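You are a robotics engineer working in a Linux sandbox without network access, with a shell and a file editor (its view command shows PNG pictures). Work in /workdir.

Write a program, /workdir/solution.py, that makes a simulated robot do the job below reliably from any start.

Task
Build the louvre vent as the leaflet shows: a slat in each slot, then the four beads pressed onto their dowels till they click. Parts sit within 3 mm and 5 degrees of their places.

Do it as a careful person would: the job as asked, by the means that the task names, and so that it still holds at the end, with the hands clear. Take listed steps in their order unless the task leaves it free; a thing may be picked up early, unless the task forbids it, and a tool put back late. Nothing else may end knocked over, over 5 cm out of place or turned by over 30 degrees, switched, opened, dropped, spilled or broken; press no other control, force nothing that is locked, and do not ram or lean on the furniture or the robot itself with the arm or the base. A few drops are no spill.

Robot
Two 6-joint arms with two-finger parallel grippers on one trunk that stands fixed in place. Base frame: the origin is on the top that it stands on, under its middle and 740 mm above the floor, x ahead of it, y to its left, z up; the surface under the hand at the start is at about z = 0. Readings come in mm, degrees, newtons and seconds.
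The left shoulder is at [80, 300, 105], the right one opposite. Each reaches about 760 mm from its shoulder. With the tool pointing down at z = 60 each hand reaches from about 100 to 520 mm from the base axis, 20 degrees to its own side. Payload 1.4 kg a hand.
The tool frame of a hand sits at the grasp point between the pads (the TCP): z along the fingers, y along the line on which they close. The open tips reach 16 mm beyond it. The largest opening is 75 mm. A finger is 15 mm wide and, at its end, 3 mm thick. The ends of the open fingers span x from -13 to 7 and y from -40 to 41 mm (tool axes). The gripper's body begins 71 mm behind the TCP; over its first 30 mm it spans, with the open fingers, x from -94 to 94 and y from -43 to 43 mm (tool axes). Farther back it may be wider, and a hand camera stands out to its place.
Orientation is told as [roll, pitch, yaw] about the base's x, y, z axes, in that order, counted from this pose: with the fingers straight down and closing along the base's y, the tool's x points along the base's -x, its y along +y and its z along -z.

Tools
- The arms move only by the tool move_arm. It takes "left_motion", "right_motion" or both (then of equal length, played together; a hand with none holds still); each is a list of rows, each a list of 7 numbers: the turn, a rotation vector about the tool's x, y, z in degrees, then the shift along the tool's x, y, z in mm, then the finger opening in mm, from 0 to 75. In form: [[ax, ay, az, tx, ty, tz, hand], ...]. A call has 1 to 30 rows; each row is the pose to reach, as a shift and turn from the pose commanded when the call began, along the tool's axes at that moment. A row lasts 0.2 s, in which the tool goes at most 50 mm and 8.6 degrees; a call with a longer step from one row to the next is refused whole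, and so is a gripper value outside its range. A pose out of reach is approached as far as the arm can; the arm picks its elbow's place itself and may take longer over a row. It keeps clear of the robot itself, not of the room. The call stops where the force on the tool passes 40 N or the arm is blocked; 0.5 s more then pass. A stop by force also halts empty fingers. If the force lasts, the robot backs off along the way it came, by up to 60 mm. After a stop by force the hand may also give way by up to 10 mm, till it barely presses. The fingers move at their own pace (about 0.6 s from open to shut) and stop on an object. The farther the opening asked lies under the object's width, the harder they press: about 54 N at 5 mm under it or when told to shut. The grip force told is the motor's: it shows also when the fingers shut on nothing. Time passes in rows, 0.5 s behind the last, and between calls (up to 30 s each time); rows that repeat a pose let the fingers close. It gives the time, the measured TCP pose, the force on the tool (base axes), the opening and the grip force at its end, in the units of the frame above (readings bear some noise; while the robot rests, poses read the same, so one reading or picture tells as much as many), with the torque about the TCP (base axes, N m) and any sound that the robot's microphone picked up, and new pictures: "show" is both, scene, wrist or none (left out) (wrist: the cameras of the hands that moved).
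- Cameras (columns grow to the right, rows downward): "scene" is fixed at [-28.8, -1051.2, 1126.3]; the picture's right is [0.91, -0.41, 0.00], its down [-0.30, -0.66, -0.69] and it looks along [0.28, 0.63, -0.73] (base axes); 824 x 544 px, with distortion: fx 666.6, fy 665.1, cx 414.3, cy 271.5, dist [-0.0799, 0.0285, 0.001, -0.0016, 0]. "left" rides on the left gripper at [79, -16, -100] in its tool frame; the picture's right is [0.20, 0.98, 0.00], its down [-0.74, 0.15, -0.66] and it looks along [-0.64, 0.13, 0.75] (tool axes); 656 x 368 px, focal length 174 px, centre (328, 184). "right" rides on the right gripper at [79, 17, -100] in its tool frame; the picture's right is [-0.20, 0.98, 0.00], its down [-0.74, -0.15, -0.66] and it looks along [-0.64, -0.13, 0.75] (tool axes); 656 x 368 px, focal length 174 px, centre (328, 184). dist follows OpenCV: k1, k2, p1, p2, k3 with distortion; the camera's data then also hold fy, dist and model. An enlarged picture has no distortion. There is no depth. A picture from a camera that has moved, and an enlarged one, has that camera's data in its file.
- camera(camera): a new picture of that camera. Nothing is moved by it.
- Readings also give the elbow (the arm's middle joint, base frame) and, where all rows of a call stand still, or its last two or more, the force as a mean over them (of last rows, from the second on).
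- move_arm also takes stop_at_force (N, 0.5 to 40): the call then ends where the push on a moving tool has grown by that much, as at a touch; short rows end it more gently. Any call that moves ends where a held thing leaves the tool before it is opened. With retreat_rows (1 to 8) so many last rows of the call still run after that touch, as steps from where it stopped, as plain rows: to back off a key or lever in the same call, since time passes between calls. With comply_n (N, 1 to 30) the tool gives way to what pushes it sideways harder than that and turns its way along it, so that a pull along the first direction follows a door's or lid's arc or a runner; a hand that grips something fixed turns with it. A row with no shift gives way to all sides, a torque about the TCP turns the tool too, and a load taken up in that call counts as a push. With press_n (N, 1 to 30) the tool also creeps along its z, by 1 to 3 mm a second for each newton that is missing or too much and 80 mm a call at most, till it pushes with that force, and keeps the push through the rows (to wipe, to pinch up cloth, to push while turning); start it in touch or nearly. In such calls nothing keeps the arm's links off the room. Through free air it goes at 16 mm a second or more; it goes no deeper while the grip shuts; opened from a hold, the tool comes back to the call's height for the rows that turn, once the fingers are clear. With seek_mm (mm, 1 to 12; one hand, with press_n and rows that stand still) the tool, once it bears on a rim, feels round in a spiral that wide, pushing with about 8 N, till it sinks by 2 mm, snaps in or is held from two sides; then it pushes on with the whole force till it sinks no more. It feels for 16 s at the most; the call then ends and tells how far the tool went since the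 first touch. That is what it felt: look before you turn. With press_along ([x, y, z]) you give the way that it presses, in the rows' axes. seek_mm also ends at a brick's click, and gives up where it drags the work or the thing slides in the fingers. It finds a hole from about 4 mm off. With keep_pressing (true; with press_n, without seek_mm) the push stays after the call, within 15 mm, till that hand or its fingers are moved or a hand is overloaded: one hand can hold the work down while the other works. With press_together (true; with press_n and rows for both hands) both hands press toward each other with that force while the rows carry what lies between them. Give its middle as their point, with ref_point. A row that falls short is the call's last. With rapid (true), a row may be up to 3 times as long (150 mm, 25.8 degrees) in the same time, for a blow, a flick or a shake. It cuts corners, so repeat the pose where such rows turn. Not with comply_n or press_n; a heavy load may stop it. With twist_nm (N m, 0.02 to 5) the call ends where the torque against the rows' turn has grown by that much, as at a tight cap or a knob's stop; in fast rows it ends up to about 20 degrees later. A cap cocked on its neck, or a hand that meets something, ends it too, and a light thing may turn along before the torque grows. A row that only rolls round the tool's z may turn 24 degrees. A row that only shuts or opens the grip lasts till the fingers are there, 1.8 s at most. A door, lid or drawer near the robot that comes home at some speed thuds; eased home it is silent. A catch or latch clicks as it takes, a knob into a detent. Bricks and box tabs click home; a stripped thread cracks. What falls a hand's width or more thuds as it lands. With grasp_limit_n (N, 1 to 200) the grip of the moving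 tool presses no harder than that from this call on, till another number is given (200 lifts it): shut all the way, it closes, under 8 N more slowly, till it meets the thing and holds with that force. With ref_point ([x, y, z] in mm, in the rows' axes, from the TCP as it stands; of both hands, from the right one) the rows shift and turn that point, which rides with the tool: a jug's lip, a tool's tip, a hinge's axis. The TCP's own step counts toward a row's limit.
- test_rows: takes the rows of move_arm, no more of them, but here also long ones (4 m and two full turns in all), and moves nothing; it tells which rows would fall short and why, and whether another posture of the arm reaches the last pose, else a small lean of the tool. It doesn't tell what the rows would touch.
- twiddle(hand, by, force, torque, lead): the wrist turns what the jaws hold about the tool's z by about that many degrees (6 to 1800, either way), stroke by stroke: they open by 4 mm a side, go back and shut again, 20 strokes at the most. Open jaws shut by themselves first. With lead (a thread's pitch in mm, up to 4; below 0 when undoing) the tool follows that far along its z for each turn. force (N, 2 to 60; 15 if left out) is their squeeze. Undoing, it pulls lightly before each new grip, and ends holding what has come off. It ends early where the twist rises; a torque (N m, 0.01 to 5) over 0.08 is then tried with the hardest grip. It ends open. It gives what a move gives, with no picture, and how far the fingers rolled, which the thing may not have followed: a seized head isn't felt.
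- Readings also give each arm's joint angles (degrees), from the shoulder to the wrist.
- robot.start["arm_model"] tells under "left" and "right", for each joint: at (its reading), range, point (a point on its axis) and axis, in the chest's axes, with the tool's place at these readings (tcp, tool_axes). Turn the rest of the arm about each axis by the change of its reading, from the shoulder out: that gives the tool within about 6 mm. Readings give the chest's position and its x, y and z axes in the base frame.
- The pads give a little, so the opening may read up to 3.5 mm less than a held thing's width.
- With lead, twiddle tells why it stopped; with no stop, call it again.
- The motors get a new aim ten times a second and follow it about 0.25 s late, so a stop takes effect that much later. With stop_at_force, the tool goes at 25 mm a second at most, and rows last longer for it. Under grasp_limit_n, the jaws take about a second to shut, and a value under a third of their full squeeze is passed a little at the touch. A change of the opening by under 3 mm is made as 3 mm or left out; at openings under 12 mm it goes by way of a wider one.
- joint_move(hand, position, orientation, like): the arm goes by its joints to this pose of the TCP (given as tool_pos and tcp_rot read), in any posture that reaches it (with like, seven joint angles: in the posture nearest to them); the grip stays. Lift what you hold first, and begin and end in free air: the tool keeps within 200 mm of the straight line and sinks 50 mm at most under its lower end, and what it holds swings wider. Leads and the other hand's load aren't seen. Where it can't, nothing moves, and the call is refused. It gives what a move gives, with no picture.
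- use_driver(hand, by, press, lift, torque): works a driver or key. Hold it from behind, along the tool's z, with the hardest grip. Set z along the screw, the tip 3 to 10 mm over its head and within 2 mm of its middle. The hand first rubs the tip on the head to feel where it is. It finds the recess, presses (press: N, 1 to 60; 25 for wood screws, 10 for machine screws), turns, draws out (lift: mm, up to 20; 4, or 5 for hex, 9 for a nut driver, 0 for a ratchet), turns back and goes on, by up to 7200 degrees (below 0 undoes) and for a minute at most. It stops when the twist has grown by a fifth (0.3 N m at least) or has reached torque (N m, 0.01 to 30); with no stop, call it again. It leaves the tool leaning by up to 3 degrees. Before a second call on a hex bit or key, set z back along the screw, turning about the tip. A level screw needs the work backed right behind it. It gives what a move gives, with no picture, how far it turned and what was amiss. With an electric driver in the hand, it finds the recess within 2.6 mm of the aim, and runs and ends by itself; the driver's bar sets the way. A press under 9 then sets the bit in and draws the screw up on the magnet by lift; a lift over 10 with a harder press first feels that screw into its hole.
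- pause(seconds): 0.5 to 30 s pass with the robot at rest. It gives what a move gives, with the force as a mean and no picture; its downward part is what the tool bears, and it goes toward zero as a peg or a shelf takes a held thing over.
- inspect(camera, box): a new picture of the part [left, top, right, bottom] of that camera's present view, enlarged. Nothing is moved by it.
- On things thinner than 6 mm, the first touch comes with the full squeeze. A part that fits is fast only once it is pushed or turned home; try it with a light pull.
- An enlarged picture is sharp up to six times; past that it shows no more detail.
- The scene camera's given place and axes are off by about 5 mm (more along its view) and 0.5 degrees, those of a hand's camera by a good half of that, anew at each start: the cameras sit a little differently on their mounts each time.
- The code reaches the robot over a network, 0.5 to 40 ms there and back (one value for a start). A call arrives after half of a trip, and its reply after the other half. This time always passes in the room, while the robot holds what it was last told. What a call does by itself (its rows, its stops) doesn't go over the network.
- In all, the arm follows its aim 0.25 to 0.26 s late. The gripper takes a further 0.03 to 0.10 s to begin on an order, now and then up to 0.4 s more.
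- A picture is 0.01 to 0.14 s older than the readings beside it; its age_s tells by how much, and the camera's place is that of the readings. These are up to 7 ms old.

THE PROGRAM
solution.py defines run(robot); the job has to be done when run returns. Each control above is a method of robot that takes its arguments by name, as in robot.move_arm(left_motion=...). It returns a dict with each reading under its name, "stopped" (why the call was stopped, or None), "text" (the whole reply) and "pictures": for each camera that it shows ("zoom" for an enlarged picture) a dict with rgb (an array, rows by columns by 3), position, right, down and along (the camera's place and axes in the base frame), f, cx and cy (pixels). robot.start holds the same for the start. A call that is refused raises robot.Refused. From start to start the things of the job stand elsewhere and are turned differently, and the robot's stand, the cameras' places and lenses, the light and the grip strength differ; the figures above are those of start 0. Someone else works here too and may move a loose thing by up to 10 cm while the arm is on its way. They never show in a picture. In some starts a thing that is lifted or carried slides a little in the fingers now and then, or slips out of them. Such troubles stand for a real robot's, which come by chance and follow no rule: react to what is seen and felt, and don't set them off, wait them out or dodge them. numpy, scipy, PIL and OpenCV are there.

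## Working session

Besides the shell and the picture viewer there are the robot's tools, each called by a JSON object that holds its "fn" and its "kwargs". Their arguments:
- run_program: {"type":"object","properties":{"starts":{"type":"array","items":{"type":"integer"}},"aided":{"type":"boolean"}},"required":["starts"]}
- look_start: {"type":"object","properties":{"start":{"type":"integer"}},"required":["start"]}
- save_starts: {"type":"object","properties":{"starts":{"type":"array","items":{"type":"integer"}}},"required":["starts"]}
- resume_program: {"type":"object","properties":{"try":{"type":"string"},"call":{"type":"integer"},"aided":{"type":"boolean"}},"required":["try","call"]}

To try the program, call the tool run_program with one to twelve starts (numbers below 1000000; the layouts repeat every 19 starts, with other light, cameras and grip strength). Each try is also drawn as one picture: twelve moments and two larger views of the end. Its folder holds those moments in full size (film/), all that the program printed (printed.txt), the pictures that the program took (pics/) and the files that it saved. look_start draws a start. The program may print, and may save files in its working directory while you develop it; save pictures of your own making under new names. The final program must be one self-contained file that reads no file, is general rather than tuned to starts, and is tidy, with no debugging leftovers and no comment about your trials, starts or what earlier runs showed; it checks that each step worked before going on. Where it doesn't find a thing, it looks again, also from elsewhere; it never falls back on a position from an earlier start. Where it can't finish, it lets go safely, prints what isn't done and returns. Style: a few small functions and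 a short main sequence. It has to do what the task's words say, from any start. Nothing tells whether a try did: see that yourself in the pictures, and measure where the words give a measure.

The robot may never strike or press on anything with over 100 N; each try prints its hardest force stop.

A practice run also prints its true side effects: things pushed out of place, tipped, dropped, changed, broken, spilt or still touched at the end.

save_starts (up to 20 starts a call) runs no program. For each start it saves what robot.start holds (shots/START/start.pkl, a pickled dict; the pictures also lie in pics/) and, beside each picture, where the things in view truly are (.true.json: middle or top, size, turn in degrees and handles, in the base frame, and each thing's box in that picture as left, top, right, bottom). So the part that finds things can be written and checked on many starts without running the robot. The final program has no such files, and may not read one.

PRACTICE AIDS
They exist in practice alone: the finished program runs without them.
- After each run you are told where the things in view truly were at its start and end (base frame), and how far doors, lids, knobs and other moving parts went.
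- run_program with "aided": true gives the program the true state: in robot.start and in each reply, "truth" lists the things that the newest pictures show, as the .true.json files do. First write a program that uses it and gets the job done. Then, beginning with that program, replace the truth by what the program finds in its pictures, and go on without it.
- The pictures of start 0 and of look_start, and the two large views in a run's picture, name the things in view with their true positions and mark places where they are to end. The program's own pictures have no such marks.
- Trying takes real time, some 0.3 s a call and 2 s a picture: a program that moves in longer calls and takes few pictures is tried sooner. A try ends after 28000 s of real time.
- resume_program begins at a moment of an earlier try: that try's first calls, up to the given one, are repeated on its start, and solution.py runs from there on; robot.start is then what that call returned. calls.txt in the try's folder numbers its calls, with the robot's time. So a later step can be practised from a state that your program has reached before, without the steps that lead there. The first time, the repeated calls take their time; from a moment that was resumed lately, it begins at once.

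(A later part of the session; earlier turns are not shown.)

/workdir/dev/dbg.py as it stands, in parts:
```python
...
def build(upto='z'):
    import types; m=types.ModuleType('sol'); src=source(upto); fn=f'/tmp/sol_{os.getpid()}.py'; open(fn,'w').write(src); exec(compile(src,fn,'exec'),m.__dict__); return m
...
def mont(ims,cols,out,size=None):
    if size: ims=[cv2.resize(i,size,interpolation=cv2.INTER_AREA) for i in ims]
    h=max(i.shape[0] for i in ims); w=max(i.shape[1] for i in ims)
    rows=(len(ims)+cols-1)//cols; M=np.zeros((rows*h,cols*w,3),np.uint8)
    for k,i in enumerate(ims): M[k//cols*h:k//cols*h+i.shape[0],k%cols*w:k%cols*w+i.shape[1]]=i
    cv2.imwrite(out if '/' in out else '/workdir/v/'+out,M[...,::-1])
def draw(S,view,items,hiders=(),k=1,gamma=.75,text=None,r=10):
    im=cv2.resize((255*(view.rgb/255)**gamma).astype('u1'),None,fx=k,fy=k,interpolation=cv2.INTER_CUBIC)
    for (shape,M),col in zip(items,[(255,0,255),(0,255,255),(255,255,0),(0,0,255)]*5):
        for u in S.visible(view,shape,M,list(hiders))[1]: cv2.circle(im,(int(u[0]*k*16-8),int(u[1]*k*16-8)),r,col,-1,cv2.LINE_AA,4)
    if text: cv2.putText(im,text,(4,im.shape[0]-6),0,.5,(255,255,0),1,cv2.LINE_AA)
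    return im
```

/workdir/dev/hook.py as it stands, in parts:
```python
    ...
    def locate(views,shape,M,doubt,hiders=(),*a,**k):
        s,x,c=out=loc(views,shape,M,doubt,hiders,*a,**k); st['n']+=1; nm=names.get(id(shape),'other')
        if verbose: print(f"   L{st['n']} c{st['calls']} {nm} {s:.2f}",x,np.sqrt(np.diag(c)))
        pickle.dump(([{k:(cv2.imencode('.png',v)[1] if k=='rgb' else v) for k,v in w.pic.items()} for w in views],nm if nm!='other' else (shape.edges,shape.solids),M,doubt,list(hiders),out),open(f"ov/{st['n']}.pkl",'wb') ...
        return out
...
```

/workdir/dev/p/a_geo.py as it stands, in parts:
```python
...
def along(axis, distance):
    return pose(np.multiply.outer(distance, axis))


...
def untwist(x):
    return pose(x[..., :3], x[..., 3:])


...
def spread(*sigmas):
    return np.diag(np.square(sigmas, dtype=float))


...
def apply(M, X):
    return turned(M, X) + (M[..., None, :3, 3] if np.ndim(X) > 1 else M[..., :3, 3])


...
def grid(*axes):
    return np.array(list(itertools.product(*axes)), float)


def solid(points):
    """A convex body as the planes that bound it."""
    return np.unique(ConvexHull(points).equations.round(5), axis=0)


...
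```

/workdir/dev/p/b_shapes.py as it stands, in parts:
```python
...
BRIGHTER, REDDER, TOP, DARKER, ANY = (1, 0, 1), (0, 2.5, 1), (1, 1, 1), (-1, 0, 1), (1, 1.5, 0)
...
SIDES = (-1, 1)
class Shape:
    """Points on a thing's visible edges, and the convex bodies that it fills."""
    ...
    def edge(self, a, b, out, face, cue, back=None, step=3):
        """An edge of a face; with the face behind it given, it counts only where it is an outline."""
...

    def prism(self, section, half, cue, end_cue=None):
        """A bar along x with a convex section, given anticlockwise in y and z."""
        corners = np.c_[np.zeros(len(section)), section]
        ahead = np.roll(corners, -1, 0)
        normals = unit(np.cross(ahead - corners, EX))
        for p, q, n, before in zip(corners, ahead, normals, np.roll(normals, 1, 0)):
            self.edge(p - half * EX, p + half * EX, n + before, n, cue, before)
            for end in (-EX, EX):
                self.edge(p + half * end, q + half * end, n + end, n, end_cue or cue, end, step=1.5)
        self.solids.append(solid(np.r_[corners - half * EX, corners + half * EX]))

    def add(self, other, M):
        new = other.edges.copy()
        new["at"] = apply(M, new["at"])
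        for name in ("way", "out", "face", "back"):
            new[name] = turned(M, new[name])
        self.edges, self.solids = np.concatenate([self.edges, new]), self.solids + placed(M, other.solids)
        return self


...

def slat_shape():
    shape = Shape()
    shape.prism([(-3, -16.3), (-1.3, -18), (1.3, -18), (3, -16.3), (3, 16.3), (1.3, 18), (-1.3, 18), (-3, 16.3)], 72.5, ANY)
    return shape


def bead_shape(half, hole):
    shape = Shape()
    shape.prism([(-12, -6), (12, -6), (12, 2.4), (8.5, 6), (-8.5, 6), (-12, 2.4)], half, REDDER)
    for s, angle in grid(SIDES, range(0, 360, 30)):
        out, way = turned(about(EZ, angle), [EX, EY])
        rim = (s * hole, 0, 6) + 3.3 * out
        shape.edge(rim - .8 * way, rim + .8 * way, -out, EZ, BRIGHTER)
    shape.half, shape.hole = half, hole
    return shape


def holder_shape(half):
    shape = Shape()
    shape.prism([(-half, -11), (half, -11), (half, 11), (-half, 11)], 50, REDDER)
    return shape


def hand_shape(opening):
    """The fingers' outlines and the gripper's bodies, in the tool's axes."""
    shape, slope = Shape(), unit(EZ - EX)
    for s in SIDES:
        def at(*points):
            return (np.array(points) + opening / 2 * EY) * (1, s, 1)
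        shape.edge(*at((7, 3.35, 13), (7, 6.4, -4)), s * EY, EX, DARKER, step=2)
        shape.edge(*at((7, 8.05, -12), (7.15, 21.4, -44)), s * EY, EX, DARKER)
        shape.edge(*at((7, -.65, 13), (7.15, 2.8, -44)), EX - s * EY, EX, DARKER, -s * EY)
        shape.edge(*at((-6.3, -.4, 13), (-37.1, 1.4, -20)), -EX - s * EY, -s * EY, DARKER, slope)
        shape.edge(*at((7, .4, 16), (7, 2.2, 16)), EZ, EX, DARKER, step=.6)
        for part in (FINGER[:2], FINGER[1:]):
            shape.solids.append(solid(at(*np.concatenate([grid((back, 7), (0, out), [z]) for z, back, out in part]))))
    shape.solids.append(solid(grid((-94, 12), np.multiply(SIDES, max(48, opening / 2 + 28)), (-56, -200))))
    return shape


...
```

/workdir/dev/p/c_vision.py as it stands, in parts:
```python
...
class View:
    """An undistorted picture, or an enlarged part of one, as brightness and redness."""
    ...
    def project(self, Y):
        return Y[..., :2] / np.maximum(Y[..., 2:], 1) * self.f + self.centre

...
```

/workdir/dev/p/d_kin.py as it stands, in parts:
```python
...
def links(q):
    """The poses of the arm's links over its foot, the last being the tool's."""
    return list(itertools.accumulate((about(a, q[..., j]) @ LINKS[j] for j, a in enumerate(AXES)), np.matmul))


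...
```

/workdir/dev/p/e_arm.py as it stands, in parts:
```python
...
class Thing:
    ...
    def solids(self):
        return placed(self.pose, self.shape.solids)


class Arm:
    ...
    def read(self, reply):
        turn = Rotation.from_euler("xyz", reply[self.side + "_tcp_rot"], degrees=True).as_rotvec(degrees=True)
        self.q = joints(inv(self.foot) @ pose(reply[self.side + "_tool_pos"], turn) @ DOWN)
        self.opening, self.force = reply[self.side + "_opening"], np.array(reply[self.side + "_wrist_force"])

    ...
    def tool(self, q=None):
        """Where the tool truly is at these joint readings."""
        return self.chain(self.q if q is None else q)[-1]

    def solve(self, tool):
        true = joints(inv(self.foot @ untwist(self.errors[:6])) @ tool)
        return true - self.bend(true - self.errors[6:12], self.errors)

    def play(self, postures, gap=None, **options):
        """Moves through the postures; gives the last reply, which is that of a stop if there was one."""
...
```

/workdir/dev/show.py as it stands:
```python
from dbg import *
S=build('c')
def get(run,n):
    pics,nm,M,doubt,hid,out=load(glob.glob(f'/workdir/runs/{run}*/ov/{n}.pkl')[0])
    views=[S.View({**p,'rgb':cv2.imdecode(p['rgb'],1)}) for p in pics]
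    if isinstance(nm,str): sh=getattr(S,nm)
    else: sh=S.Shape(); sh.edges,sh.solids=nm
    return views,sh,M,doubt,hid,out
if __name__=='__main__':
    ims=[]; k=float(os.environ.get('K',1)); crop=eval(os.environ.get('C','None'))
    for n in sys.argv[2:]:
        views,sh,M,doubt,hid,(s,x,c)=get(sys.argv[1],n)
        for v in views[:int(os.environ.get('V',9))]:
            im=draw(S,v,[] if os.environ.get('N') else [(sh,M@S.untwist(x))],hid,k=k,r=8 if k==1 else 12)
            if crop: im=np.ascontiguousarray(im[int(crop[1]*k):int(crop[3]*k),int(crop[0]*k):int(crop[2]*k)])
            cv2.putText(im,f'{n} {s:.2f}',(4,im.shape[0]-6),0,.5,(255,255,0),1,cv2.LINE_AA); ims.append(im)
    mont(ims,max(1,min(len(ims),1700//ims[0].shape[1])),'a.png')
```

View /workdir/v/a.png

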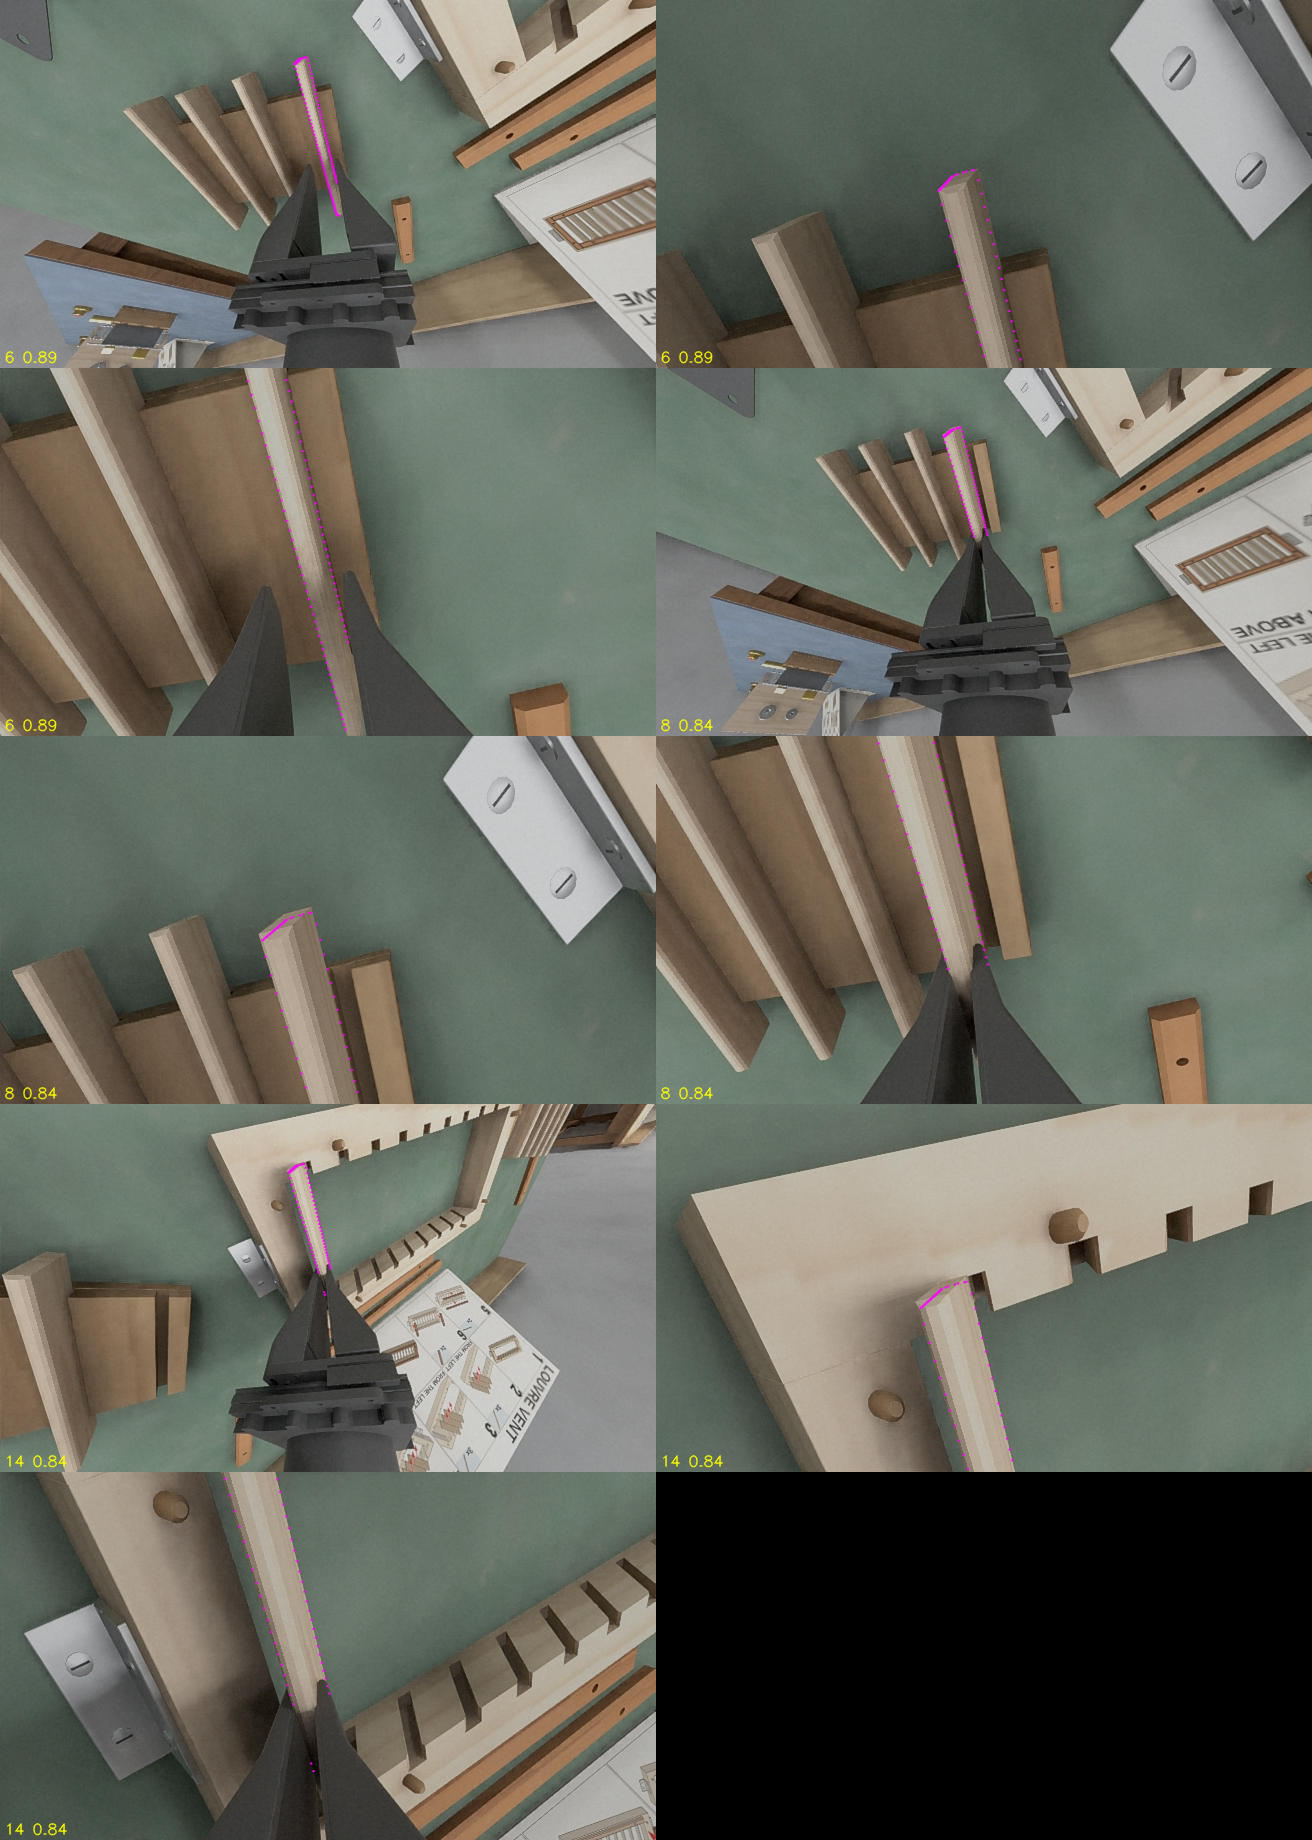

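```bash
cd /workdir/dev; cat > t3.py <<'E'
from show import *
ims=[]
for n,c in((6,(302,185)),(8,(288,188)),(14,(292,188)),(6,(120,230)),(14,(412,122)),(14,(228,302))):
    v=get('008',n)[0][1]; x,y=c; im=v.rgb[y-40:y+40,x-50:x+50]; im=(im-im.min())/(im.max()-im.min())*255; ims.append(cv2.resize(im.astype('u1'),None,fx=5,fy=5,interpolation=cv2.INTER_CUBIC))
mont(ims,3,'a.png')
E
python3 t3.py
```

```text
(no output)
```

View /workdir/v/a.png

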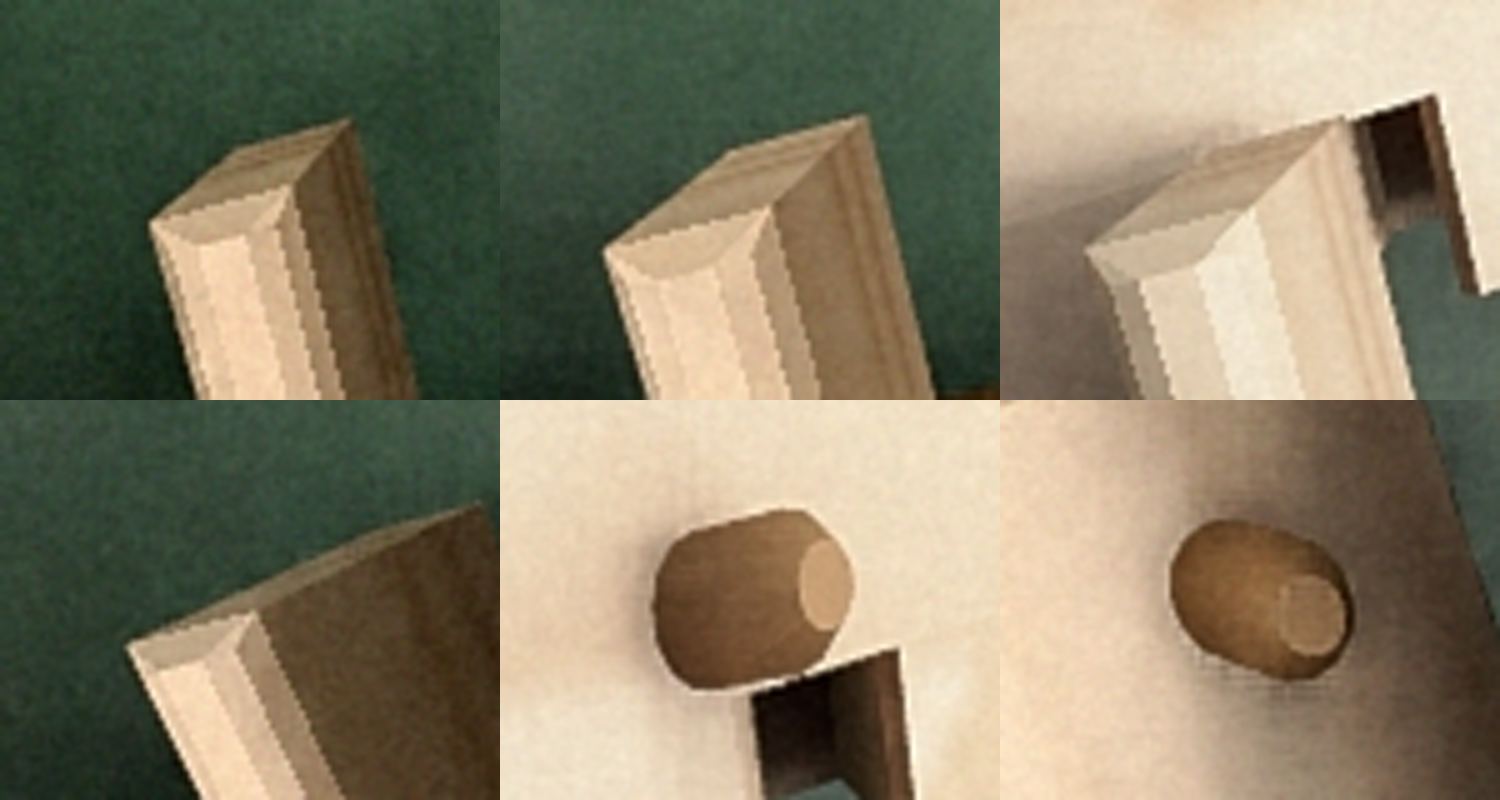

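```bash
cd /workdir/dev; python3 - <<'E'
import re
s=open('p/b_shapes.py').read()
a=s.index('    def prism('); b=s.index('    def add(')
s=s[:a]+'''    def hull(self, points, cue, step=3):
        """A convex body, seen by its outline."""
        hull = ConvexHull(points)
        for i, k in np.ndindex(hull.neighbors.shape):
            face, back = hull.equations[[i, hull.neighbors[i, k]], :3]
            if i < hull.neighbors[i, k] and face @ back < .999:
                self.edge(*np.delete(points[hull.simplices[i]], k, 0), face + back, face, cue, back, step)
        self.solids.append(solid(points))
        return self

'''+s[b:]
a=s.index('def slat_shape('); b=s.index('    for s, angle in grid(SIDES')
s=s[:a]+'''def slat_shape():
    corner = np.array([(72.5, 3, 15), (70.75, 2.43, 16.75), (69.6, .93, 17.9)])
    return Shape().hull((grid(SIDES, SIDES, SIDES)[:, None] * corner).reshape(-1, 3), ANY, step=2)


def bead_shape(half, hole):
    ends = (-half, half)
    shape = Shape().hull(np.r_[grid(ends, (-12, 12), (-6, 2.4)), grid(ends, (-8.5, 8.5), [6])], REDDER)
'''+s[b:]
a=s.index('def holder_shape('); b=s.index('def hand_shape')
s=s[:a]+'''def holder_shape(half):
    return Shape().hull(grid((-50, 50), (-half, half), (-11, 11)), REDDER)


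'''+s[b:]
open('p/b_shapes.py','w').write(s)
E
cat > t3.py <<'E'
from show import *
ims=[]
for n,c in((6,(302,185)),(8,(288,188)),(14,(292,188)),(28,(302,185)),(30,(288,188)),(36,(292,188))):
    vs,sh,M,doubt,hid,out=get('008',n); 
    if n in(14,36): doubt=S.spread(2,.4,2,1,2,.5)
    s,x,cv=S.locate(vs,sh,M,doubt,hid); print(n,round(s,2),x,np.sqrt(np.diag(cv)),out[1]); s1,x1,cv=S.locate(vs[:1],sh,M,doubt,hid); print('   1x',round(s1,2),x1,np.sqrt(np.diag(cv)))
    im=draw(S,vs[1],[(sh,M@S.untwist(x))],hid,k=5,r=30);x,y=c; ims.append(im[5*(y-40):5*(y+40),5*(x-50):5*(x+50)])
mont(ims,3,'a.png')
E
python3 t3.py
```

```text
6 0.88 [-0.61 -0.36  0.22  0.04 -0.13  0.17] [0.11 0.19 1.33 0.2  0.31 0.07] [-0.34 -0.86 -1.23 -1.74 -0.06  0.18]
   1x 0.79 [-0.61 -0.46 -0.15 -0.11  0.06  0.  ] [0.33 0.3  1.46 0.48 0.47 0.2 ]
8 0.89 [ 0.05 -0.    0.88  1.14 -0.44  0.34] [0.19 0.25 1.47 0.31 0.77 0.16] [ 0.12 -0.02  0.37  0.4  -0.16  0.25]
   1x 0.91 [-1.01 -0.02  0.66  0.87  0.52  0.15] [0.27 0.29 1.59 0.52 1.06 0.29]
14 0.86 [ 0.    0.02 -0.12 -0.08  0.18  0.04] [0.18 0.25 1.49 0.29 0.77 0.13] [ 0.06  0.04 -0.16 -0.75 -0.1   0.05]
   1x 0.7 [-1.1   0.02  0.09  0.33  0.35  0.01] [0.36 0.29 1.64 0.52 1.36 0.31]
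28 0.87 [-1.03 -1.23  0.2   0.27  0.03  0.01] [0.09 0.16 1.02 0.17 0.28 0.06] [-0.92 -1.23 -0.13 -0.38  0.05  0.01]
   1x 0.82 [-0.93 -1.42 -0.12 -0.19  0.11 -0.12] [0.36 0.27 1.09 0.51 0.41 0.23]
30 0.89 [ 0.27  0.03  1.17  1.58 -0.34  0.25] [0.13 0.25 1.47 0.31 0.34 0.1 ] [ 0.37  0.02  0.56  0.84 -0.81  0.35]
   1x 0.91 [ 0.25 -0.07  0.96  0.9   0.29  0.17] [0.29 0.3  1.59 0.53 1.12 0.3 ]
36 0.89 [-0.11 -0.03  0.03 -0.31  0.26 -0.08] [0.11 0.25 1.47 0.27 0.37 0.09] [-0.09 -0.01 -0.14 -0.96 -0.09 -0.04]
   1x 0.76 [-0.09  0.02 -0.03  0.06  0.34 -0.03] [0.4  0.29 1.64 0.53 1.37 0.31]
```

View /workdir/v/a.png

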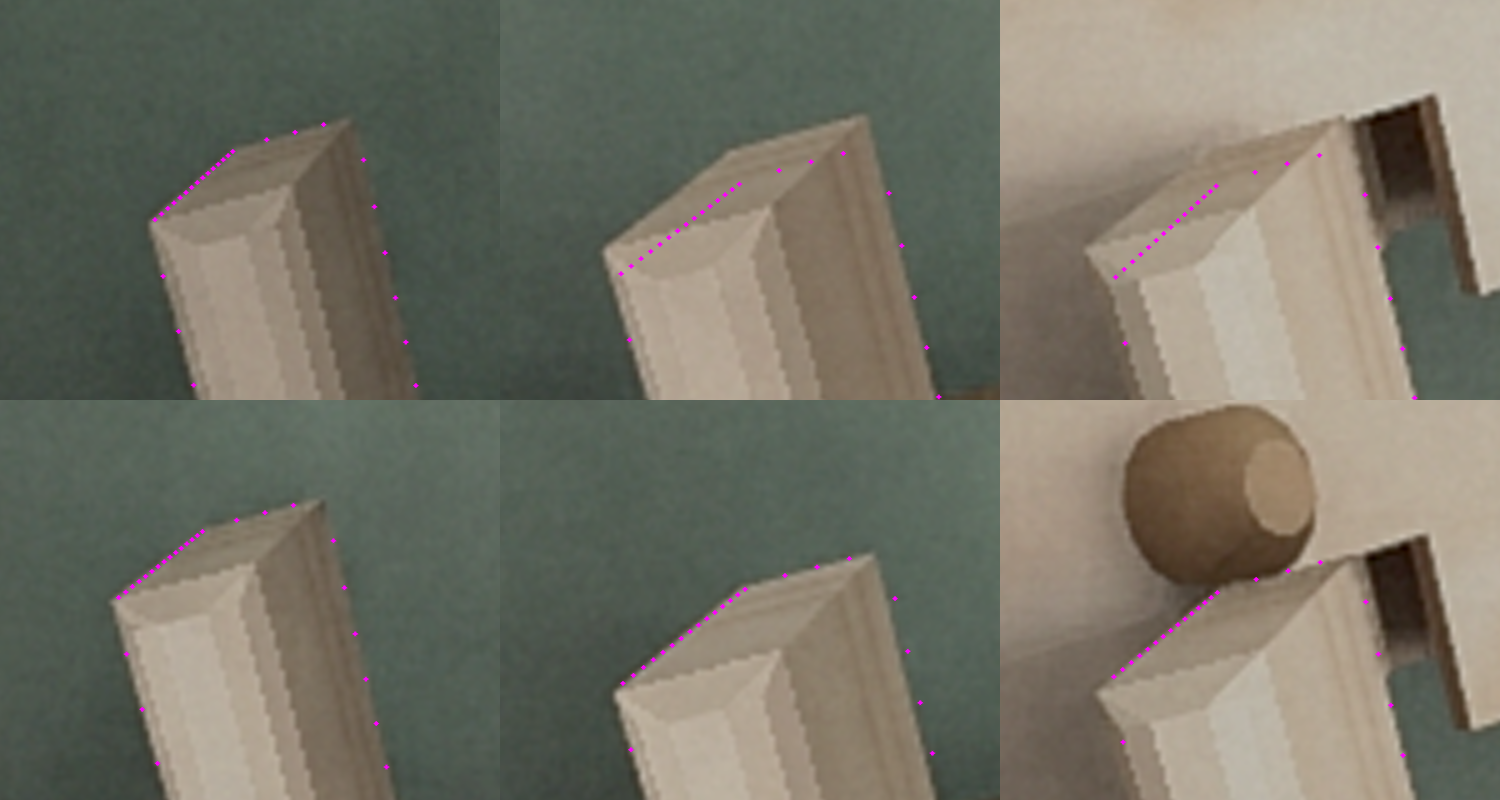

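```bash
cd /workdir/dev; ls -l --time-style=full-iso ../runs/008_start2/ov | awk '{print $7}' | sort | sed -n '2p;$p'; cat > exp3.py <<'E'
import sys; sys.path.insert(0,'/workdir/dev')
from dbg import *
S=build('e'); globals().update({k:v for k,v in S.__dict__.items() if not k.startswith('__')})
def run(robot):
    arms=[Arm(robot,'left',1),Arm(robot,'right',-1)]; out={'start':robot.start,'w':[]}; t0=time.time()
    for a in arms:
        a.play([a.solve(along(EZ,15)@a.tool()),np.array([85*a.sign,-8,105,78,0,0.])],50)
        out['f'+a.side]=(robot.inspect(camera=a.side,box=[164,130,492,314])['pictures']['zoom'],a.q,a.opening)
    out['full']=robot.inspect(camera='scene',box=[0,0,824,544])['pictures']['zoom']
    v=View(out['full']); u=v.project(apply(inv(v.camera),grid((80,680),(-680,680),(0,50)))); lo,hi=u.min(0).clip(0),np.minimum(u.max(0),v.size)
    k=((hi-lo)/v.size).max(); lo=np.clip((lo+hi-k*v.size)/2,0,v.size*(1-k)); size=v.size*k/2
    out['tiles']=[robot.inspect(camera='scene',box=[int(round(b)) for b in (*(lo+size*ij),*(lo+size*(ij+1)))])['pictures']['zoom'] for ij in grid((0,1),(0,1))]
    for a in arms:
        for h in(50,10,-30):
            a.play([np.array([h*a.sign,-8,105,78,0,0.])],10); out['w'].append((a.side,a.q,a.opening,robot.inspect(camera=a.side,box=[0,0,656,368])['pictures']['zoom']))
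        a.play([np.array([85*a.sign,-8,105,78,0,0.])])
    pickle.dump(out,open('survey.pkl','wb')); print(round(k,2),round(time.time()-t0))
E
cat > /workdir/solution.py <<'E'
exec(open('/workdir/dev/exp3.py').read())
E
python3 -c "
from dbg import *
S=build('e'); print(S.links(np.array([85,-8,105,78,0,0.]))[-1])"
```

```text
10:10:20.642680877
10:11:57.992640204
[[ -0.09  -1.     0.01  18.44]
 [ -0.99   0.09   0.09 210.73]
 [ -0.09   0.    -1.   152.66]
 [  0.     0.     0.     1.  ]]
```

{"fn": "run_program", "kwargs": {"starts": [0,1,2,3,4,5,6,7,8,9], "aided": true}}

```text
start 0: the program ran to its end; ended at 25 s after 23 calls; force stops 0; side effects: none; picture: runs/009_start0/film.png
truly, at the start (base frame, mm): louvre slat middle [365.0, 315.0, 28.0], turned -91.0 degrees; louvre slat middle [364.0, 273.0, 28.0], turned -91.0 degrees; louvre slat middle [364.0, 231.0, 28.0], turned -91.0 degrees; louvre slat middle [363.0, 189.0, 28.0], turned -91.0 degrees; louvre slat middle [362.0, 147.0, 28.0], turned -91.0 degrees; louvre slat middle [217.0, -371.0, 28.0], turned -110.0 degrees; louvre slat middle [203.0, -411.0, 28.0], turned -110.0 degrees; louvre slat middle [189.0, -450.0, 28.0], turned -110.0 degrees; louvre slat middle [175.0, -490.0, 28.0], turned -110.0 degrees; long bead middle [481.0, -157.0, 6.0], turned -88.0 degrees; short bead middle [595.0, 226.0, 6.0], turned 28.0 degrees; long bead middle [533.0, -150.0, 6.0], turned -90.0 degrees; short bead middle [507.0, -510.0, 6.0], turned -51.0 degrees; slat holder middle [364.0, 231.0, 11.0], turned -91.0 degrees; slat holder middle [196.0, -430.0, 11.0], turned -110.0 degrees
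truly, at the end (base frame, mm): louvre slat middle [365.0, 315.0, 28.0], turned -91.0 degrees; louvre slat middle [364.0, 273.0, 28.0], turned -91.0 degrees; louvre slat middle [364.0, 231.0, 28.0], turned -91.0 degrees; louvre slat middle [363.0, 189.0, 28.0], turned -91.0 degrees; louvre slat middle [362.0, 147.0, 28.0], turned -91.0 degrees; louvre slat middle [217.0, -371.0, 28.0], turned -110.0 degrees; louvre slat middle [203.0, -411.0, 28.0], turned -110.0 degrees; louvre slat middle [189.0, -450.0, 28.0], turned -110.0 degrees; louvre slat middle [175.0, -490.0, 28.0], turned -110.0 degrees; long bead middle [481.0, -157.0, 6.0], turned -88.0 degrees; short bead middle [595.0, 226.0, 6.0], turned 28.0 degrees; long bead middle [533.0, -150.0, 6.0], turned -90.0 degrees; short bead middle [507.0, -510.0, 6.0], turned -51.0 degrees; slat holder middle [196.0, -430.0, 11.0], turned -110.0 degrees; slat holder middle [364.0, 231.0, 11.0], turned -91.0 degrees
0.85 40

start 1: the program ran to its end; ended at 25 s after 23 calls; force stops 0; side effects: none; picture: runs/009_start1/film.png
truly, at the start (base frame, mm): louvre slat middle [233.0, 278.0, 28.0], turned -96.0 degrees; louvre slat middle [228.0, 236.0, 28.0], turned -96.0 degrees; louvre slat middle [224.0, 194.0, 28.0], turned -96.0 degrees; louvre slat middle [219.0, 152.0, 28.0], turned -96.0 degrees; louvre slat middle [214.0, 111.0, 28.0], turned -96.0 degrees; louvre slat middle [129.0, -451.0, 28.0], turned -79.0 degrees; louvre slat middle [137.0, -492.0, 28.0], turned -79.0 degrees; louvre slat middle [144.0, -533.0, 28.0], turned -79.0 degrees; louvre slat middle [152.0, -575.0, 28.0], turned -79.0 degrees; long bead middle [351.0, -5.0, 6.0], turned -89.0 degrees; short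 bead middle [437.0, 268.0, 6.0], turned 0.0 degrees; long bead middle [418.0, -200.0, 6.0], turned -94.0 degrees; short bead middle [321.0, -597.0, 6.0], turned 7.0 degrees; leaflet middle [567.0, -248.0, 133.0], turned -92.0 degrees; slat holder middle [224.0, 194.0, 11.0], turned -96.0 degrees; slat holder middle [140.0, -513.0, 11.0], turned -79.0 degrees
truly, at the end (base frame, mm): louvre slat middle [233.0, 278.0, 28.0], turned -96.0 degrees; louvre slat middle [228.0, 236.0, 28.0], turned -96.0 degrees; louvre slat middle [224.0, 194.0, 28.0], turned -96.0 degrees; louvre slat middle [219.0, 152.0, 28.0], turned -96.0 degrees; louvre slat middle [214.0, 111.0, 28.0], turned -96.0 degrees; louvre slat middle [129.0, -451.0, 28.0], turned -79.0 degrees; louvre slat middle [137.0, -492.0, 28.0], turned -79.0 degrees; louvre slat middle [144.0, -533.0, 28.0], turned -79.0 degrees; louvre slat middle [152.0, -575.0, 28.0], turned -79.0 degrees; long bead middle [351.0, -5.0, 6.0], turned -89.0 degrees; short bead middle [437.0, 268.0, 6.0], turned 0.0 degrees; long bead middle [418.0, -200.0, 6.0], turned -94.0 degrees; short bead middle [321.0, -597.0, 6.0], turned 7.0 degrees; slat holder middle [140.0, -513.0, 11.0], turned -79.0 degrees; slat holder middle [224.0, 194.0, 11.0], turned -96.0 degrees
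0.82 42

start 2: the program ran to its end; ended at 26 s after 23 calls; force stops 0; side effects: none; picture: runs/009_start2/film.png
truly, at the start (base frame, mm): louvre slat middle [256.0, 434.0, 28.0], turned -101.0 degrees; louvre slat middle [248.0, 393.0, 28.0], turned -101.0 degrees; louvre slat middle [240.0, 351.0, 28.0], turned -101.0 degrees; louvre slat middle [232.0, 310.0, 28.0], turned -101.0 degrees; louvre slat middle [224.0, 269.0, 28.0], turned -101.0 degrees; louvre slat middle [302.0, -302.0, 28.0], turned -126.0 degrees; louvre slat middle [278.0, -335.0, 28.0], turned -126.0 degrees; louvre slat middle [253.0, -369.0, 28.0], turned -126.0 degrees; louvre slat middle [228.0, -403.0, 28.0], turned -126.0 degrees; long bead middle [431.0, -56.0, 6.0], turned -90.0 degrees; short bead middle [389.0, 539.0, 6.0], turned -72.0 degrees; long bead middle [478.0, -14.0, 6.0], turned -88.0 degrees; short bead middle [515.0, -343.0, 6.0], turned 61.0 degrees; slat holder middle [265.0, -352.0, 11.0], turned -126.0 degrees; slat holder middle [240.0, 351.0, 11.0], turned -101.0 degrees; leaflet middle [618.0, -1.0, 133.0], turned -89.0 degrees
truly, at the end (base frame, mm): louvre slat middle [256.0, 434.0, 28.0], turned -101.0 degrees; louvre slat middle [248.0, 393.0, 28.0], turned -101.0 degrees; louvre slat middle [240.0, 351.0, 28.0], turned -101.0 degrees; louvre slat middle [232.0, 310.0, 28.0], turned -101.0 degrees; louvre slat middle [224.0, 269.0, 28.0], turned -101.0 degrees; louvre slat middle [302.0, -302.0, 28.0], turned -126.0 degrees; louvre slat middle [278.0, -335.0, 28.0], turned -126.0 degrees; louvre slat middle [253.0, -369.0, 28.0], turned -126.0 degrees; louvre slat middle [228.0, -403.0, 28.0], turned -126.0 degrees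; long bead middle [431.0, -56.0, 6.0], turned -90.0 degrees; short bead middle [389.0, 539.0, 6.0], turned -72.0 degrees; long bead middle [478.0, -14.0, 6.0], turned -88.0 degrees; short bead middle [515.0, -343.0, 6.0], turned 61.0 degrees; slat holder middle [240.0, 351.0, 11.0], turned -101.0 degrees; slat holder middle [265.0, -352.0, 11.0], turned -126.0 degrees
0.96 41

start 3: the program ran to its end; ended at 25 s after 23 calls; force stops 0; side effects: none; picture: runs/009_start3/film.png
truly, at the start (base frame, mm): louvre slat middle [241.0, 549.0, 28.0], turned -119.0 degrees; louvre slat middle [220.0, 512.0, 28.0], turned -119.0 degrees; louvre slat middle [199.0, 475.0, 28.0], turned -119.0 degrees; louvre slat middle [179.0, 439.0, 28.0], turned -119.0 degrees; louvre slat middle [158.0, 402.0, 28.0], turned -119.0 degrees; louvre slat middle [247.0, -153.0, 28.0], turned -87.0 degrees; louvre slat middle [249.0, -195.0, 28.0], turned -87.0 degrees; louvre slat middle [252.0, -237.0, 28.0], turned -87.0 degrees; louvre slat middle [254.0, -279.0, 28.0], turned -87.0 degrees; long bead middle [516.0, -38.0, 6.0], turned 93.0 degrees; short bead middle [467.0, 445.0, 6.0], turned 170.0 degrees; long bead middle [328.0, 153.0, 6.0], turned -74.0 degrees; short bead middle [442.0, -140.0, 6.0], turned -14.0 degrees; slat holder middle [250.0, -216.0, 11.0], turned -87.0 degrees; slat holder middle [199.0, 475.0, 11.0], turned -119.0 degrees; leaflet middle [662.0, 152.0, 133.0], turned -93.0 degrees
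truly, at the end (base frame, mm): louvre slat middle [241.0, 549.0, 28.0], turned -119.0 degrees; louvre slat middle [220.0, 512.0, 28.0], turned -119.0 degrees; louvre slat middle [199.0, 475.0, 28.0], turned -119.0 degrees; louvre slat middle [179.0, 439.0, 28.0], turned -119.0 degrees; louvre slat middle [158.0, 402.0, 28.0], turned -119.0 degrees; louvre slat middle [247.0, -153.0, 28.0], turned -87.0 degrees; louvre slat middle [249.0, -195.0, 28.0], turned -87.0 degrees; louvre slat middle [252.0, -237.0, 28.0], turned -87.0 degrees; louvre slat middle [254.0, -279.0, 28.0], turned -87.0 degrees; long bead middle [516.0, -38.0, 6.0], turned 93.0 degrees; short bead middle [467.0, 445.0, 6.0], turned 170.0 degrees; long bead middle [328.0, 153.0, 6.0], turned -74.0 degrees; short bead middle [442.0, -140.0, 6.0], turned -14.0 degrees; slat holder middle [199.0, 475.0, 11.0], turned -119.0 degrees; slat holder middle [250.0, -216.0, 11.0], turned -87.0 degrees
0.52 42

start 4: the program ran to its end; ended at 25 s after 23 calls; force stops 0; side effects: none; picture: runs/009_start4/film.png
truly, at the start (base frame, mm): louvre slat middle [196.0, 356.0, 28.0], turned -96.0 degrees; louvre slat middle [192.0, 315.0, 28.0], turned -96.0 degrees; louvre slat middle [188.0, 273.0, 28.0], turned -96.0 degrees; louvre slat middle [184.0, 231.0, 28.0], turned -96.0 degrees; louvre slat middle [180.0, 189.0, 28.0], turned -96.0 degrees; louvre slat middle [245.0, -408.0, 28.0], turned -107.0 degrees; louvre slat middle [233.0, -448.0, 28.0], turned -107.0 degrees; louvre slat middle [221.0, -488.0, 28.0], turned -107.0 degrees; louvre slat middle [209.0, -529.0, 28.0], turned -107.0 degrees; long bead middle [433.0, -102.0, 6.0], turned -89.0 degrees; short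 bead middle [513.0, 283.0, 6.0], turned 147.0 degrees; long bead middle [484.0, -95.0, 6.0], turned -90.0 degrees; short bead middle [413.0, -444.0, 6.0], turned 127.0 degrees; slat holder middle [188.0, 273.0, 11.0], turned -96.0 degrees; slat holder middle [227.0, -468.0, 11.0], turned -107.0 degrees; leaflet middle [616.0, -123.0, 133.0], turned -92.0 degrees
truly, at the end (base frame, mm): louvre slat middle [196.0, 356.0, 28.0], turned -96.0 degrees; louvre slat middle [192.0, 315.0, 28.0], turned -96.0 degrees; louvre slat middle [188.0, 273.0, 28.0], turned -96.0 degrees; louvre slat middle [184.0, 231.0, 28.0], turned -96.0 degrees; louvre slat middle [180.0, 189.0, 28.0], turned -96.0 degrees; louvre slat middle [245.0, -408.0, 28.0], turned -107.0 degrees; louvre slat middle [233.0, -448.0, 28.0], turned -107.0 degrees; louvre slat middle [221.0, -488.0, 28.0], turned -107.0 degrees; louvre slat middle [209.0, -529.0, 28.0], turned -107.0 degrees; long bead middle [433.0, -102.0, 6.0], turned -89.0 degrees; short bead middle [513.0, 283.0, 6.0], turned 147.0 degrees; long bead middle [484.0, -95.0, 6.0], turned -90.0 degrees; short bead middle [413.0, -444.0, 6.0], turned 127.0 degrees; slat holder middle [227.0, -468.0, 11.0], turned -107.0 degrees; slat holder middle [188.0, 273.0, 11.0], turned -96.0 degrees
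0.89 35

start 5: the program ran to its end; ended at 26 s after 23 calls; force stops 0; side effects: none; picture: runs/009_start5/film.png
truly, at the start (base frame, mm): louvre slat middle [335.0, 222.0, 28.0], turned -106.0 degrees; louvre slat middle [323.0, 182.0, 28.0], turned -106.0 degrees; louvre slat middle [312.0, 141.0, 28.0], turned -106.0 degrees; louvre slat middle [300.0, 101.0, 28.0], turned -106.0 degrees; louvre slat middle [289.0, 61.0, 28.0], turned -106.0 degrees; louvre slat middle [177.0, -521.0, 28.0], turned -63.0 degrees; louvre slat middle [196.0, -558.0, 28.0], turned -63.0 degrees; louvre slat middle [215.0, -595.0, 28.0], turned -63.0 degrees; louvre slat middle [234.0, -633.0, 28.0], turned -63.0 degrees; long bead middle [475.0, -151.0, 6.0], turned -94.0 degrees; short bead middle [550.0, 173.0, 6.0], turned -137.0 degrees; long bead middle [533.0, -250.0, 6.0], turned -90.0 degrees; short bead middle [505.0, -569.0, 6.0], turned 72.0 degrees; slat holder middle [312.0, 141.0, 11.0], turned -106.0 degrees; leaflet middle [665.0, -260.0, 133.0], turned -91.0 degrees; slat holder middle [205.0, -577.0, 11.0], turned -63.0 degrees
truly, at the end (base frame, mm): louvre slat middle [335.0, 222.0, 28.0], turned -106.0 degrees; louvre slat middle [323.0, 182.0, 28.0], turned -106.0 degrees; louvre slat middle [312.0, 141.0, 28.0], turned -106.0 degrees; louvre slat middle [300.0, 101.0, 28.0], turned -106.0 degrees; louvre slat middle [289.0, 61.0, 28.0], turned -106.0 degrees; louvre slat middle [177.0, -521.0, 28.0], turned -63.0 degrees; louvre slat middle [196.0, -558.0, 28.0], turned -63.0 degrees; louvre slat middle [215.0, -595.0, 28.0], turned -63.0 degrees; louvre slat middle [234.0, -633.0, 28.0], turned -63.0 degrees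; long bead middle [475.0, -151.0, 6.0], turned -94.0 degrees; short bead middle [550.0, 173.0, 6.0], turned -137.0 degrees; long bead middle [533.0, -250.0, 6.0], turned -90.0 degrees; short bead middle [505.0, -569.0, 6.0], turned 72.0 degrees; slat holder middle [205.0, -577.0, 11.0], turned -63.0 degrees
0.75 40

start 6: the program ran to its end; ended at 25 s after 23 calls; force stops 0; side effects: none; picture: runs/009_start6/film.png
truly, at the start (base frame, mm): louvre slat middle [245.0, 679.0, 28.0], turned -74.0 degrees; louvre slat middle [257.0, 639.0, 28.0], turned -74.0 degrees; louvre slat middle [269.0, 599.0, 28.0], turned -74.0 degrees; louvre slat middle [280.0, 558.0, 28.0], turned -74.0 degrees; louvre slat middle [292.0, 518.0, 28.0], turned -74.0 degrees; louvre slat middle [188.0, -29.0, 28.0], turned -84.0 degrees; louvre slat middle [193.0, -71.0, 28.0], turned -84.0 degrees; louvre slat middle [197.0, -112.0, 28.0], turned -84.0 degrees; louvre slat middle [202.0, -154.0, 28.0], turned -84.0 degrees; long bead middle [466.0, 192.0, 6.0], turned 93.0 degrees; short bead middle [534.0, 551.0, 6.0], turned -82.0 degrees; long bead middle [533.0, 250.0, 6.0], turned -90.0 degrees; short bead middle [444.0, -90.0, 6.0], turned 149.0 degrees; leaflet middle [666.0, 247.0, 133.0], turned -91.0 degrees; slat holder middle [195.0, -92.0, 11.0], turned -84.0 degrees; slat holder middle [269.0, 599.0, 11.0], turned -74.0 degrees
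truly, at the end (base frame, mm): louvre slat middle [245.0, 679.0, 28.0], turned -74.0 degrees; louvre slat middle [257.0, 639.0, 28.0], turned -74.0 degrees; louvre slat middle [269.0, 599.0, 28.0], turned -74.0 degrees; louvre slat middle [280.0, 558.0, 28.0], turned -74.0 degrees; louvre slat middle [292.0, 518.0, 28.0], turned -74.0 degrees; louvre slat middle [188.0, -29.0, 28.0], turned -84.0 degrees; louvre slat middle [193.0, -71.0, 28.0], turned -84.0 degrees; louvre slat middle [197.0, -112.0, 28.0], turned -84.0 degrees; louvre slat middle [202.0, -154.0, 28.0], turned -84.0 degrees; long bead middle [466.0, 192.0, 6.0], turned 93.0 degrees; short bead middle [534.0, 551.0, 6.0], turned -82.0 degrees; long bead middle [533.0, 250.0, 6.0], turned -90.0 degrees; short bead middle [444.0, -90.0, 6.0], turned 149.0 degrees; slat holder middle [269.0, 599.0, 11.0], turned -74.0 degrees
0.71 43

start 7: the program ran to its end; ended at 26 s after 23 calls; force stops 0; side effects: none; picture: runs/009_start7/film.png
truly, at the start (base frame, mm): louvre slat middle [306.0, 394.0, 28.0], turned -100.0 degrees; louvre slat middle [299.0, 352.0, 28.0], turned -100.0 degrees; louvre slat middle [292.0, 311.0, 28.0], turned -100.0 degrees; louvre slat middle [285.0, 269.0, 28.0], turned -100.0 degrees; louvre slat middle [277.0, 228.0, 28.0], turned -100.0 degrees; louvre slat middle [265.0, -310.0, 28.0], turned -115.0 degrees; louvre slat middle [247.0, -348.0, 28.0], turned -115.0 degrees; louvre slat middle [229.0, -386.0, 28.0], turned -115.0 degrees; louvre slat middle [211.0, -424.0, 28.0], turned -115.0 degrees; long bead middle [484.0, -53.0, 6.0], turned -93.0 degrees; short bead middle [466.0, 206.0, 6.0], turned -85.0 degrees; long bead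 middle [535.0, -51.0, 6.0], turned -90.0 degrees; short bead middle [438.0, -382.0, 6.0], turned -105.0 degrees; slat holder middle [292.0, 311.0, 11.0], turned -100.0 degrees; slat holder middle [238.0, -367.0, 11.0], turned -115.0 degrees; leaflet middle [665.0, -48.0, 133.0], turned -90.0 degrees
truly, at the end (base frame, mm): louvre slat middle [306.0, 394.0, 28.0], turned -100.0 degrees; louvre slat middle [299.0, 352.0, 28.0], turned -100.0 degrees; louvre slat middle [292.0, 311.0, 28.0], turned -100.0 degrees; louvre slat middle [285.0, 269.0, 28.0], turned -100.0 degrees; louvre slat middle [277.0, 228.0, 28.0], turned -100.0 degrees; louvre slat middle [265.0, -310.0, 28.0], turned -115.0 degrees; louvre slat middle [247.0, -348.0, 28.0], turned -115.0 degrees; louvre slat middle [229.0, -386.0, 28.0], turned -115.0 degrees; louvre slat middle [211.0, -424.0, 28.0], turned -115.0 degrees; long bead middle [484.0, -53.0, 6.0], turned -93.0 degrees; short bead middle [466.0, 206.0, 6.0], turned -85.0 degrees; long bead middle [535.0, -51.0, 6.0], turned -90.0 degrees; short bead middle [438.0, -382.0, 6.0], turned -105.0 degrees; slat holder middle [238.0, -367.0, 11.0], turned -115.0 degrees; slat holder middle [292.0, 311.0, 11.0], turned -100.0 degrees
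0.9 36

start 8: the program ran to its end; ended at 26 s after 23 calls; force stops 0; side effects: none; picture: runs/009_start8/film.png
truly, at the start (base frame, mm): louvre slat middle [275.0, 374.0, 28.0], turned -104.0 degrees; louvre slat middle [265.0, 333.0, 28.0], turned -104.0 degrees; louvre slat middle [254.0, 293.0, 28.0], turned -104.0 degrees; louvre slat middle [244.0, 252.0, 28.0], turned -104.0 degrees; louvre slat middle [234.0, 211.0, 28.0], turned -104.0 degrees; louvre slat middle [307.0, -344.0, 28.0], turned -101.0 degrees; louvre slat middle [298.0, -386.0, 28.0], turned -101.0 degrees; louvre slat middle [290.0, -427.0, 28.0], turned -101.0 degrees; louvre slat middle [282.0, -468.0, 28.0], turned -101.0 degrees; long bead middle [484.0, 44.0, 6.0], turned -95.0 degrees; short bead middle [531.0, 334.0, 6.0], turned 123.0 degrees; long bead middle [348.0, -50.0, 6.0], turned 92.0 degrees; short bead middle [556.0, -287.0, 6.0], turned 80.0 degrees; slat holder middle [254.0, 293.0, 11.0], turned -104.0 degrees; slat holder middle [294.0, -406.0, 11.0], turned -101.0 degrees; leaflet middle [640.0, 30.0, 133.0], turned -94.0 degrees
truly, at the end (base frame, mm): louvre slat middle [275.0, 374.0, 28.0], turned -104.0 degrees; louvre slat middle [265.0, 333.0, 28.0], turned -104.0 degrees; louvre slat middle [254.0, 293.0, 28.0], turned -104.0 degrees; louvre slat middle [244.0, 252.0, 28.0], turned -104.0 degrees; louvre slat middle [234.0, 211.0, 28.0], turned -104.0 degrees; louvre slat middle [307.0, -344.0, 28.0], turned -101.0 degrees; louvre slat middle [298.0, -386.0, 28.0], turned -101.0 degrees; louvre slat middle [290.0, -427.0, 28.0], turned -101.0 degrees; louvre slat middle [282.0, -468.0, 28.0], turned -101.0 degrees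; long bead middle [484.0, 44.0, 6.0], turned -95.0 degrees; short bead middle [531.0, 334.0, 6.0], turned 123.0 degrees; long bead middle [348.0, -50.0, 6.0], turned 92.0 degrees; short bead middle [556.0, -287.0, 6.0], turned 80.0 degrees; slat holder middle [294.0, -406.0, 11.0], turned -101.0 degrees; slat holder middle [254.0, 293.0, 11.0], turned -104.0 degrees
0.96 41

start 9: the program ran to its end; ended at 25 s after 23 calls; force stops 0; side effects: none; picture: runs/009_start9/film.png
truly, at the start (base frame, mm): louvre slat middle [299.0, 420.0, 28.0], turned -101.0 degrees; louvre slat middle [292.0, 379.0, 28.0], turned -101.0 degrees; louvre slat middle [284.0, 337.0, 28.0], turned -101.0 degrees; louvre slat middle [276.0, 296.0, 28.0], turned -101.0 degrees; louvre slat middle [268.0, 255.0, 28.0], turned -101.0 degrees; louvre slat middle [245.0, -345.0, 28.0], turned -99.0 degrees; louvre slat middle [238.0, -386.0, 28.0], turned -99.0 degrees; louvre slat middle [231.0, -428.0, 28.0], turned -99.0 degrees; louvre slat middle [224.0, -469.0, 28.0], turned -99.0 degrees; long bead middle [481.0, -30.0, 6.0], turned -91.0 degrees; short bead middle [462.0, 295.0, 6.0], turned -60.0 degrees; long bead middle [532.0, -111.0, 6.0], turned -91.0 degrees; short bead middle [503.0, -354.0, 6.0], turned 119.0 degrees; slat holder middle [284.0, 337.0, 11.0], turned -101.0 degrees; slat holder middle [234.0, -407.0, 11.0], turned -99.0 degrees; leaflet middle [666.0, -51.0, 133.0], turned -89.0 degrees
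truly, at the end (base frame, mm): louvre slat middle [299.0, 420.0, 28.0], turned -101.0 degrees; louvre slat middle [292.0, 379.0, 28.0], turned -101.0 degrees; louvre slat middle [284.0, 337.0, 28.0], turned -101.0 degrees; louvre slat middle [276.0, 296.0, 28.0], turned -101.0 degrees; louvre slat middle [268.0, 255.0, 28.0], turned -101.0 degrees; louvre slat middle [245.0, -345.0, 28.0], turned -99.0 degrees; louvre slat middle [238.0, -386.0, 28.0], turned -99.0 degrees; louvre slat middle [231.0, -428.0, 28.0], turned -99.0 degrees; louvre slat middle [224.0, -469.0, 28.0], turned -99.0 degrees; long bead middle [481.0, -30.0, 6.0], turned -91.0 degrees; short bead middle [462.0, 295.0, 6.0], turned -60.0 degrees; long bead middle [532.0, -111.0, 6.0], turned -91.0 degrees; short bead middle [503.0, -354.0, 6.0], turned 119.0 degrees; slat holder middle [234.0, -407.0, 11.0], turned -99.0 degrees; slat holder middle [284.0, 337.0, 11.0], turned -101.0 degrees
0.92 41
```

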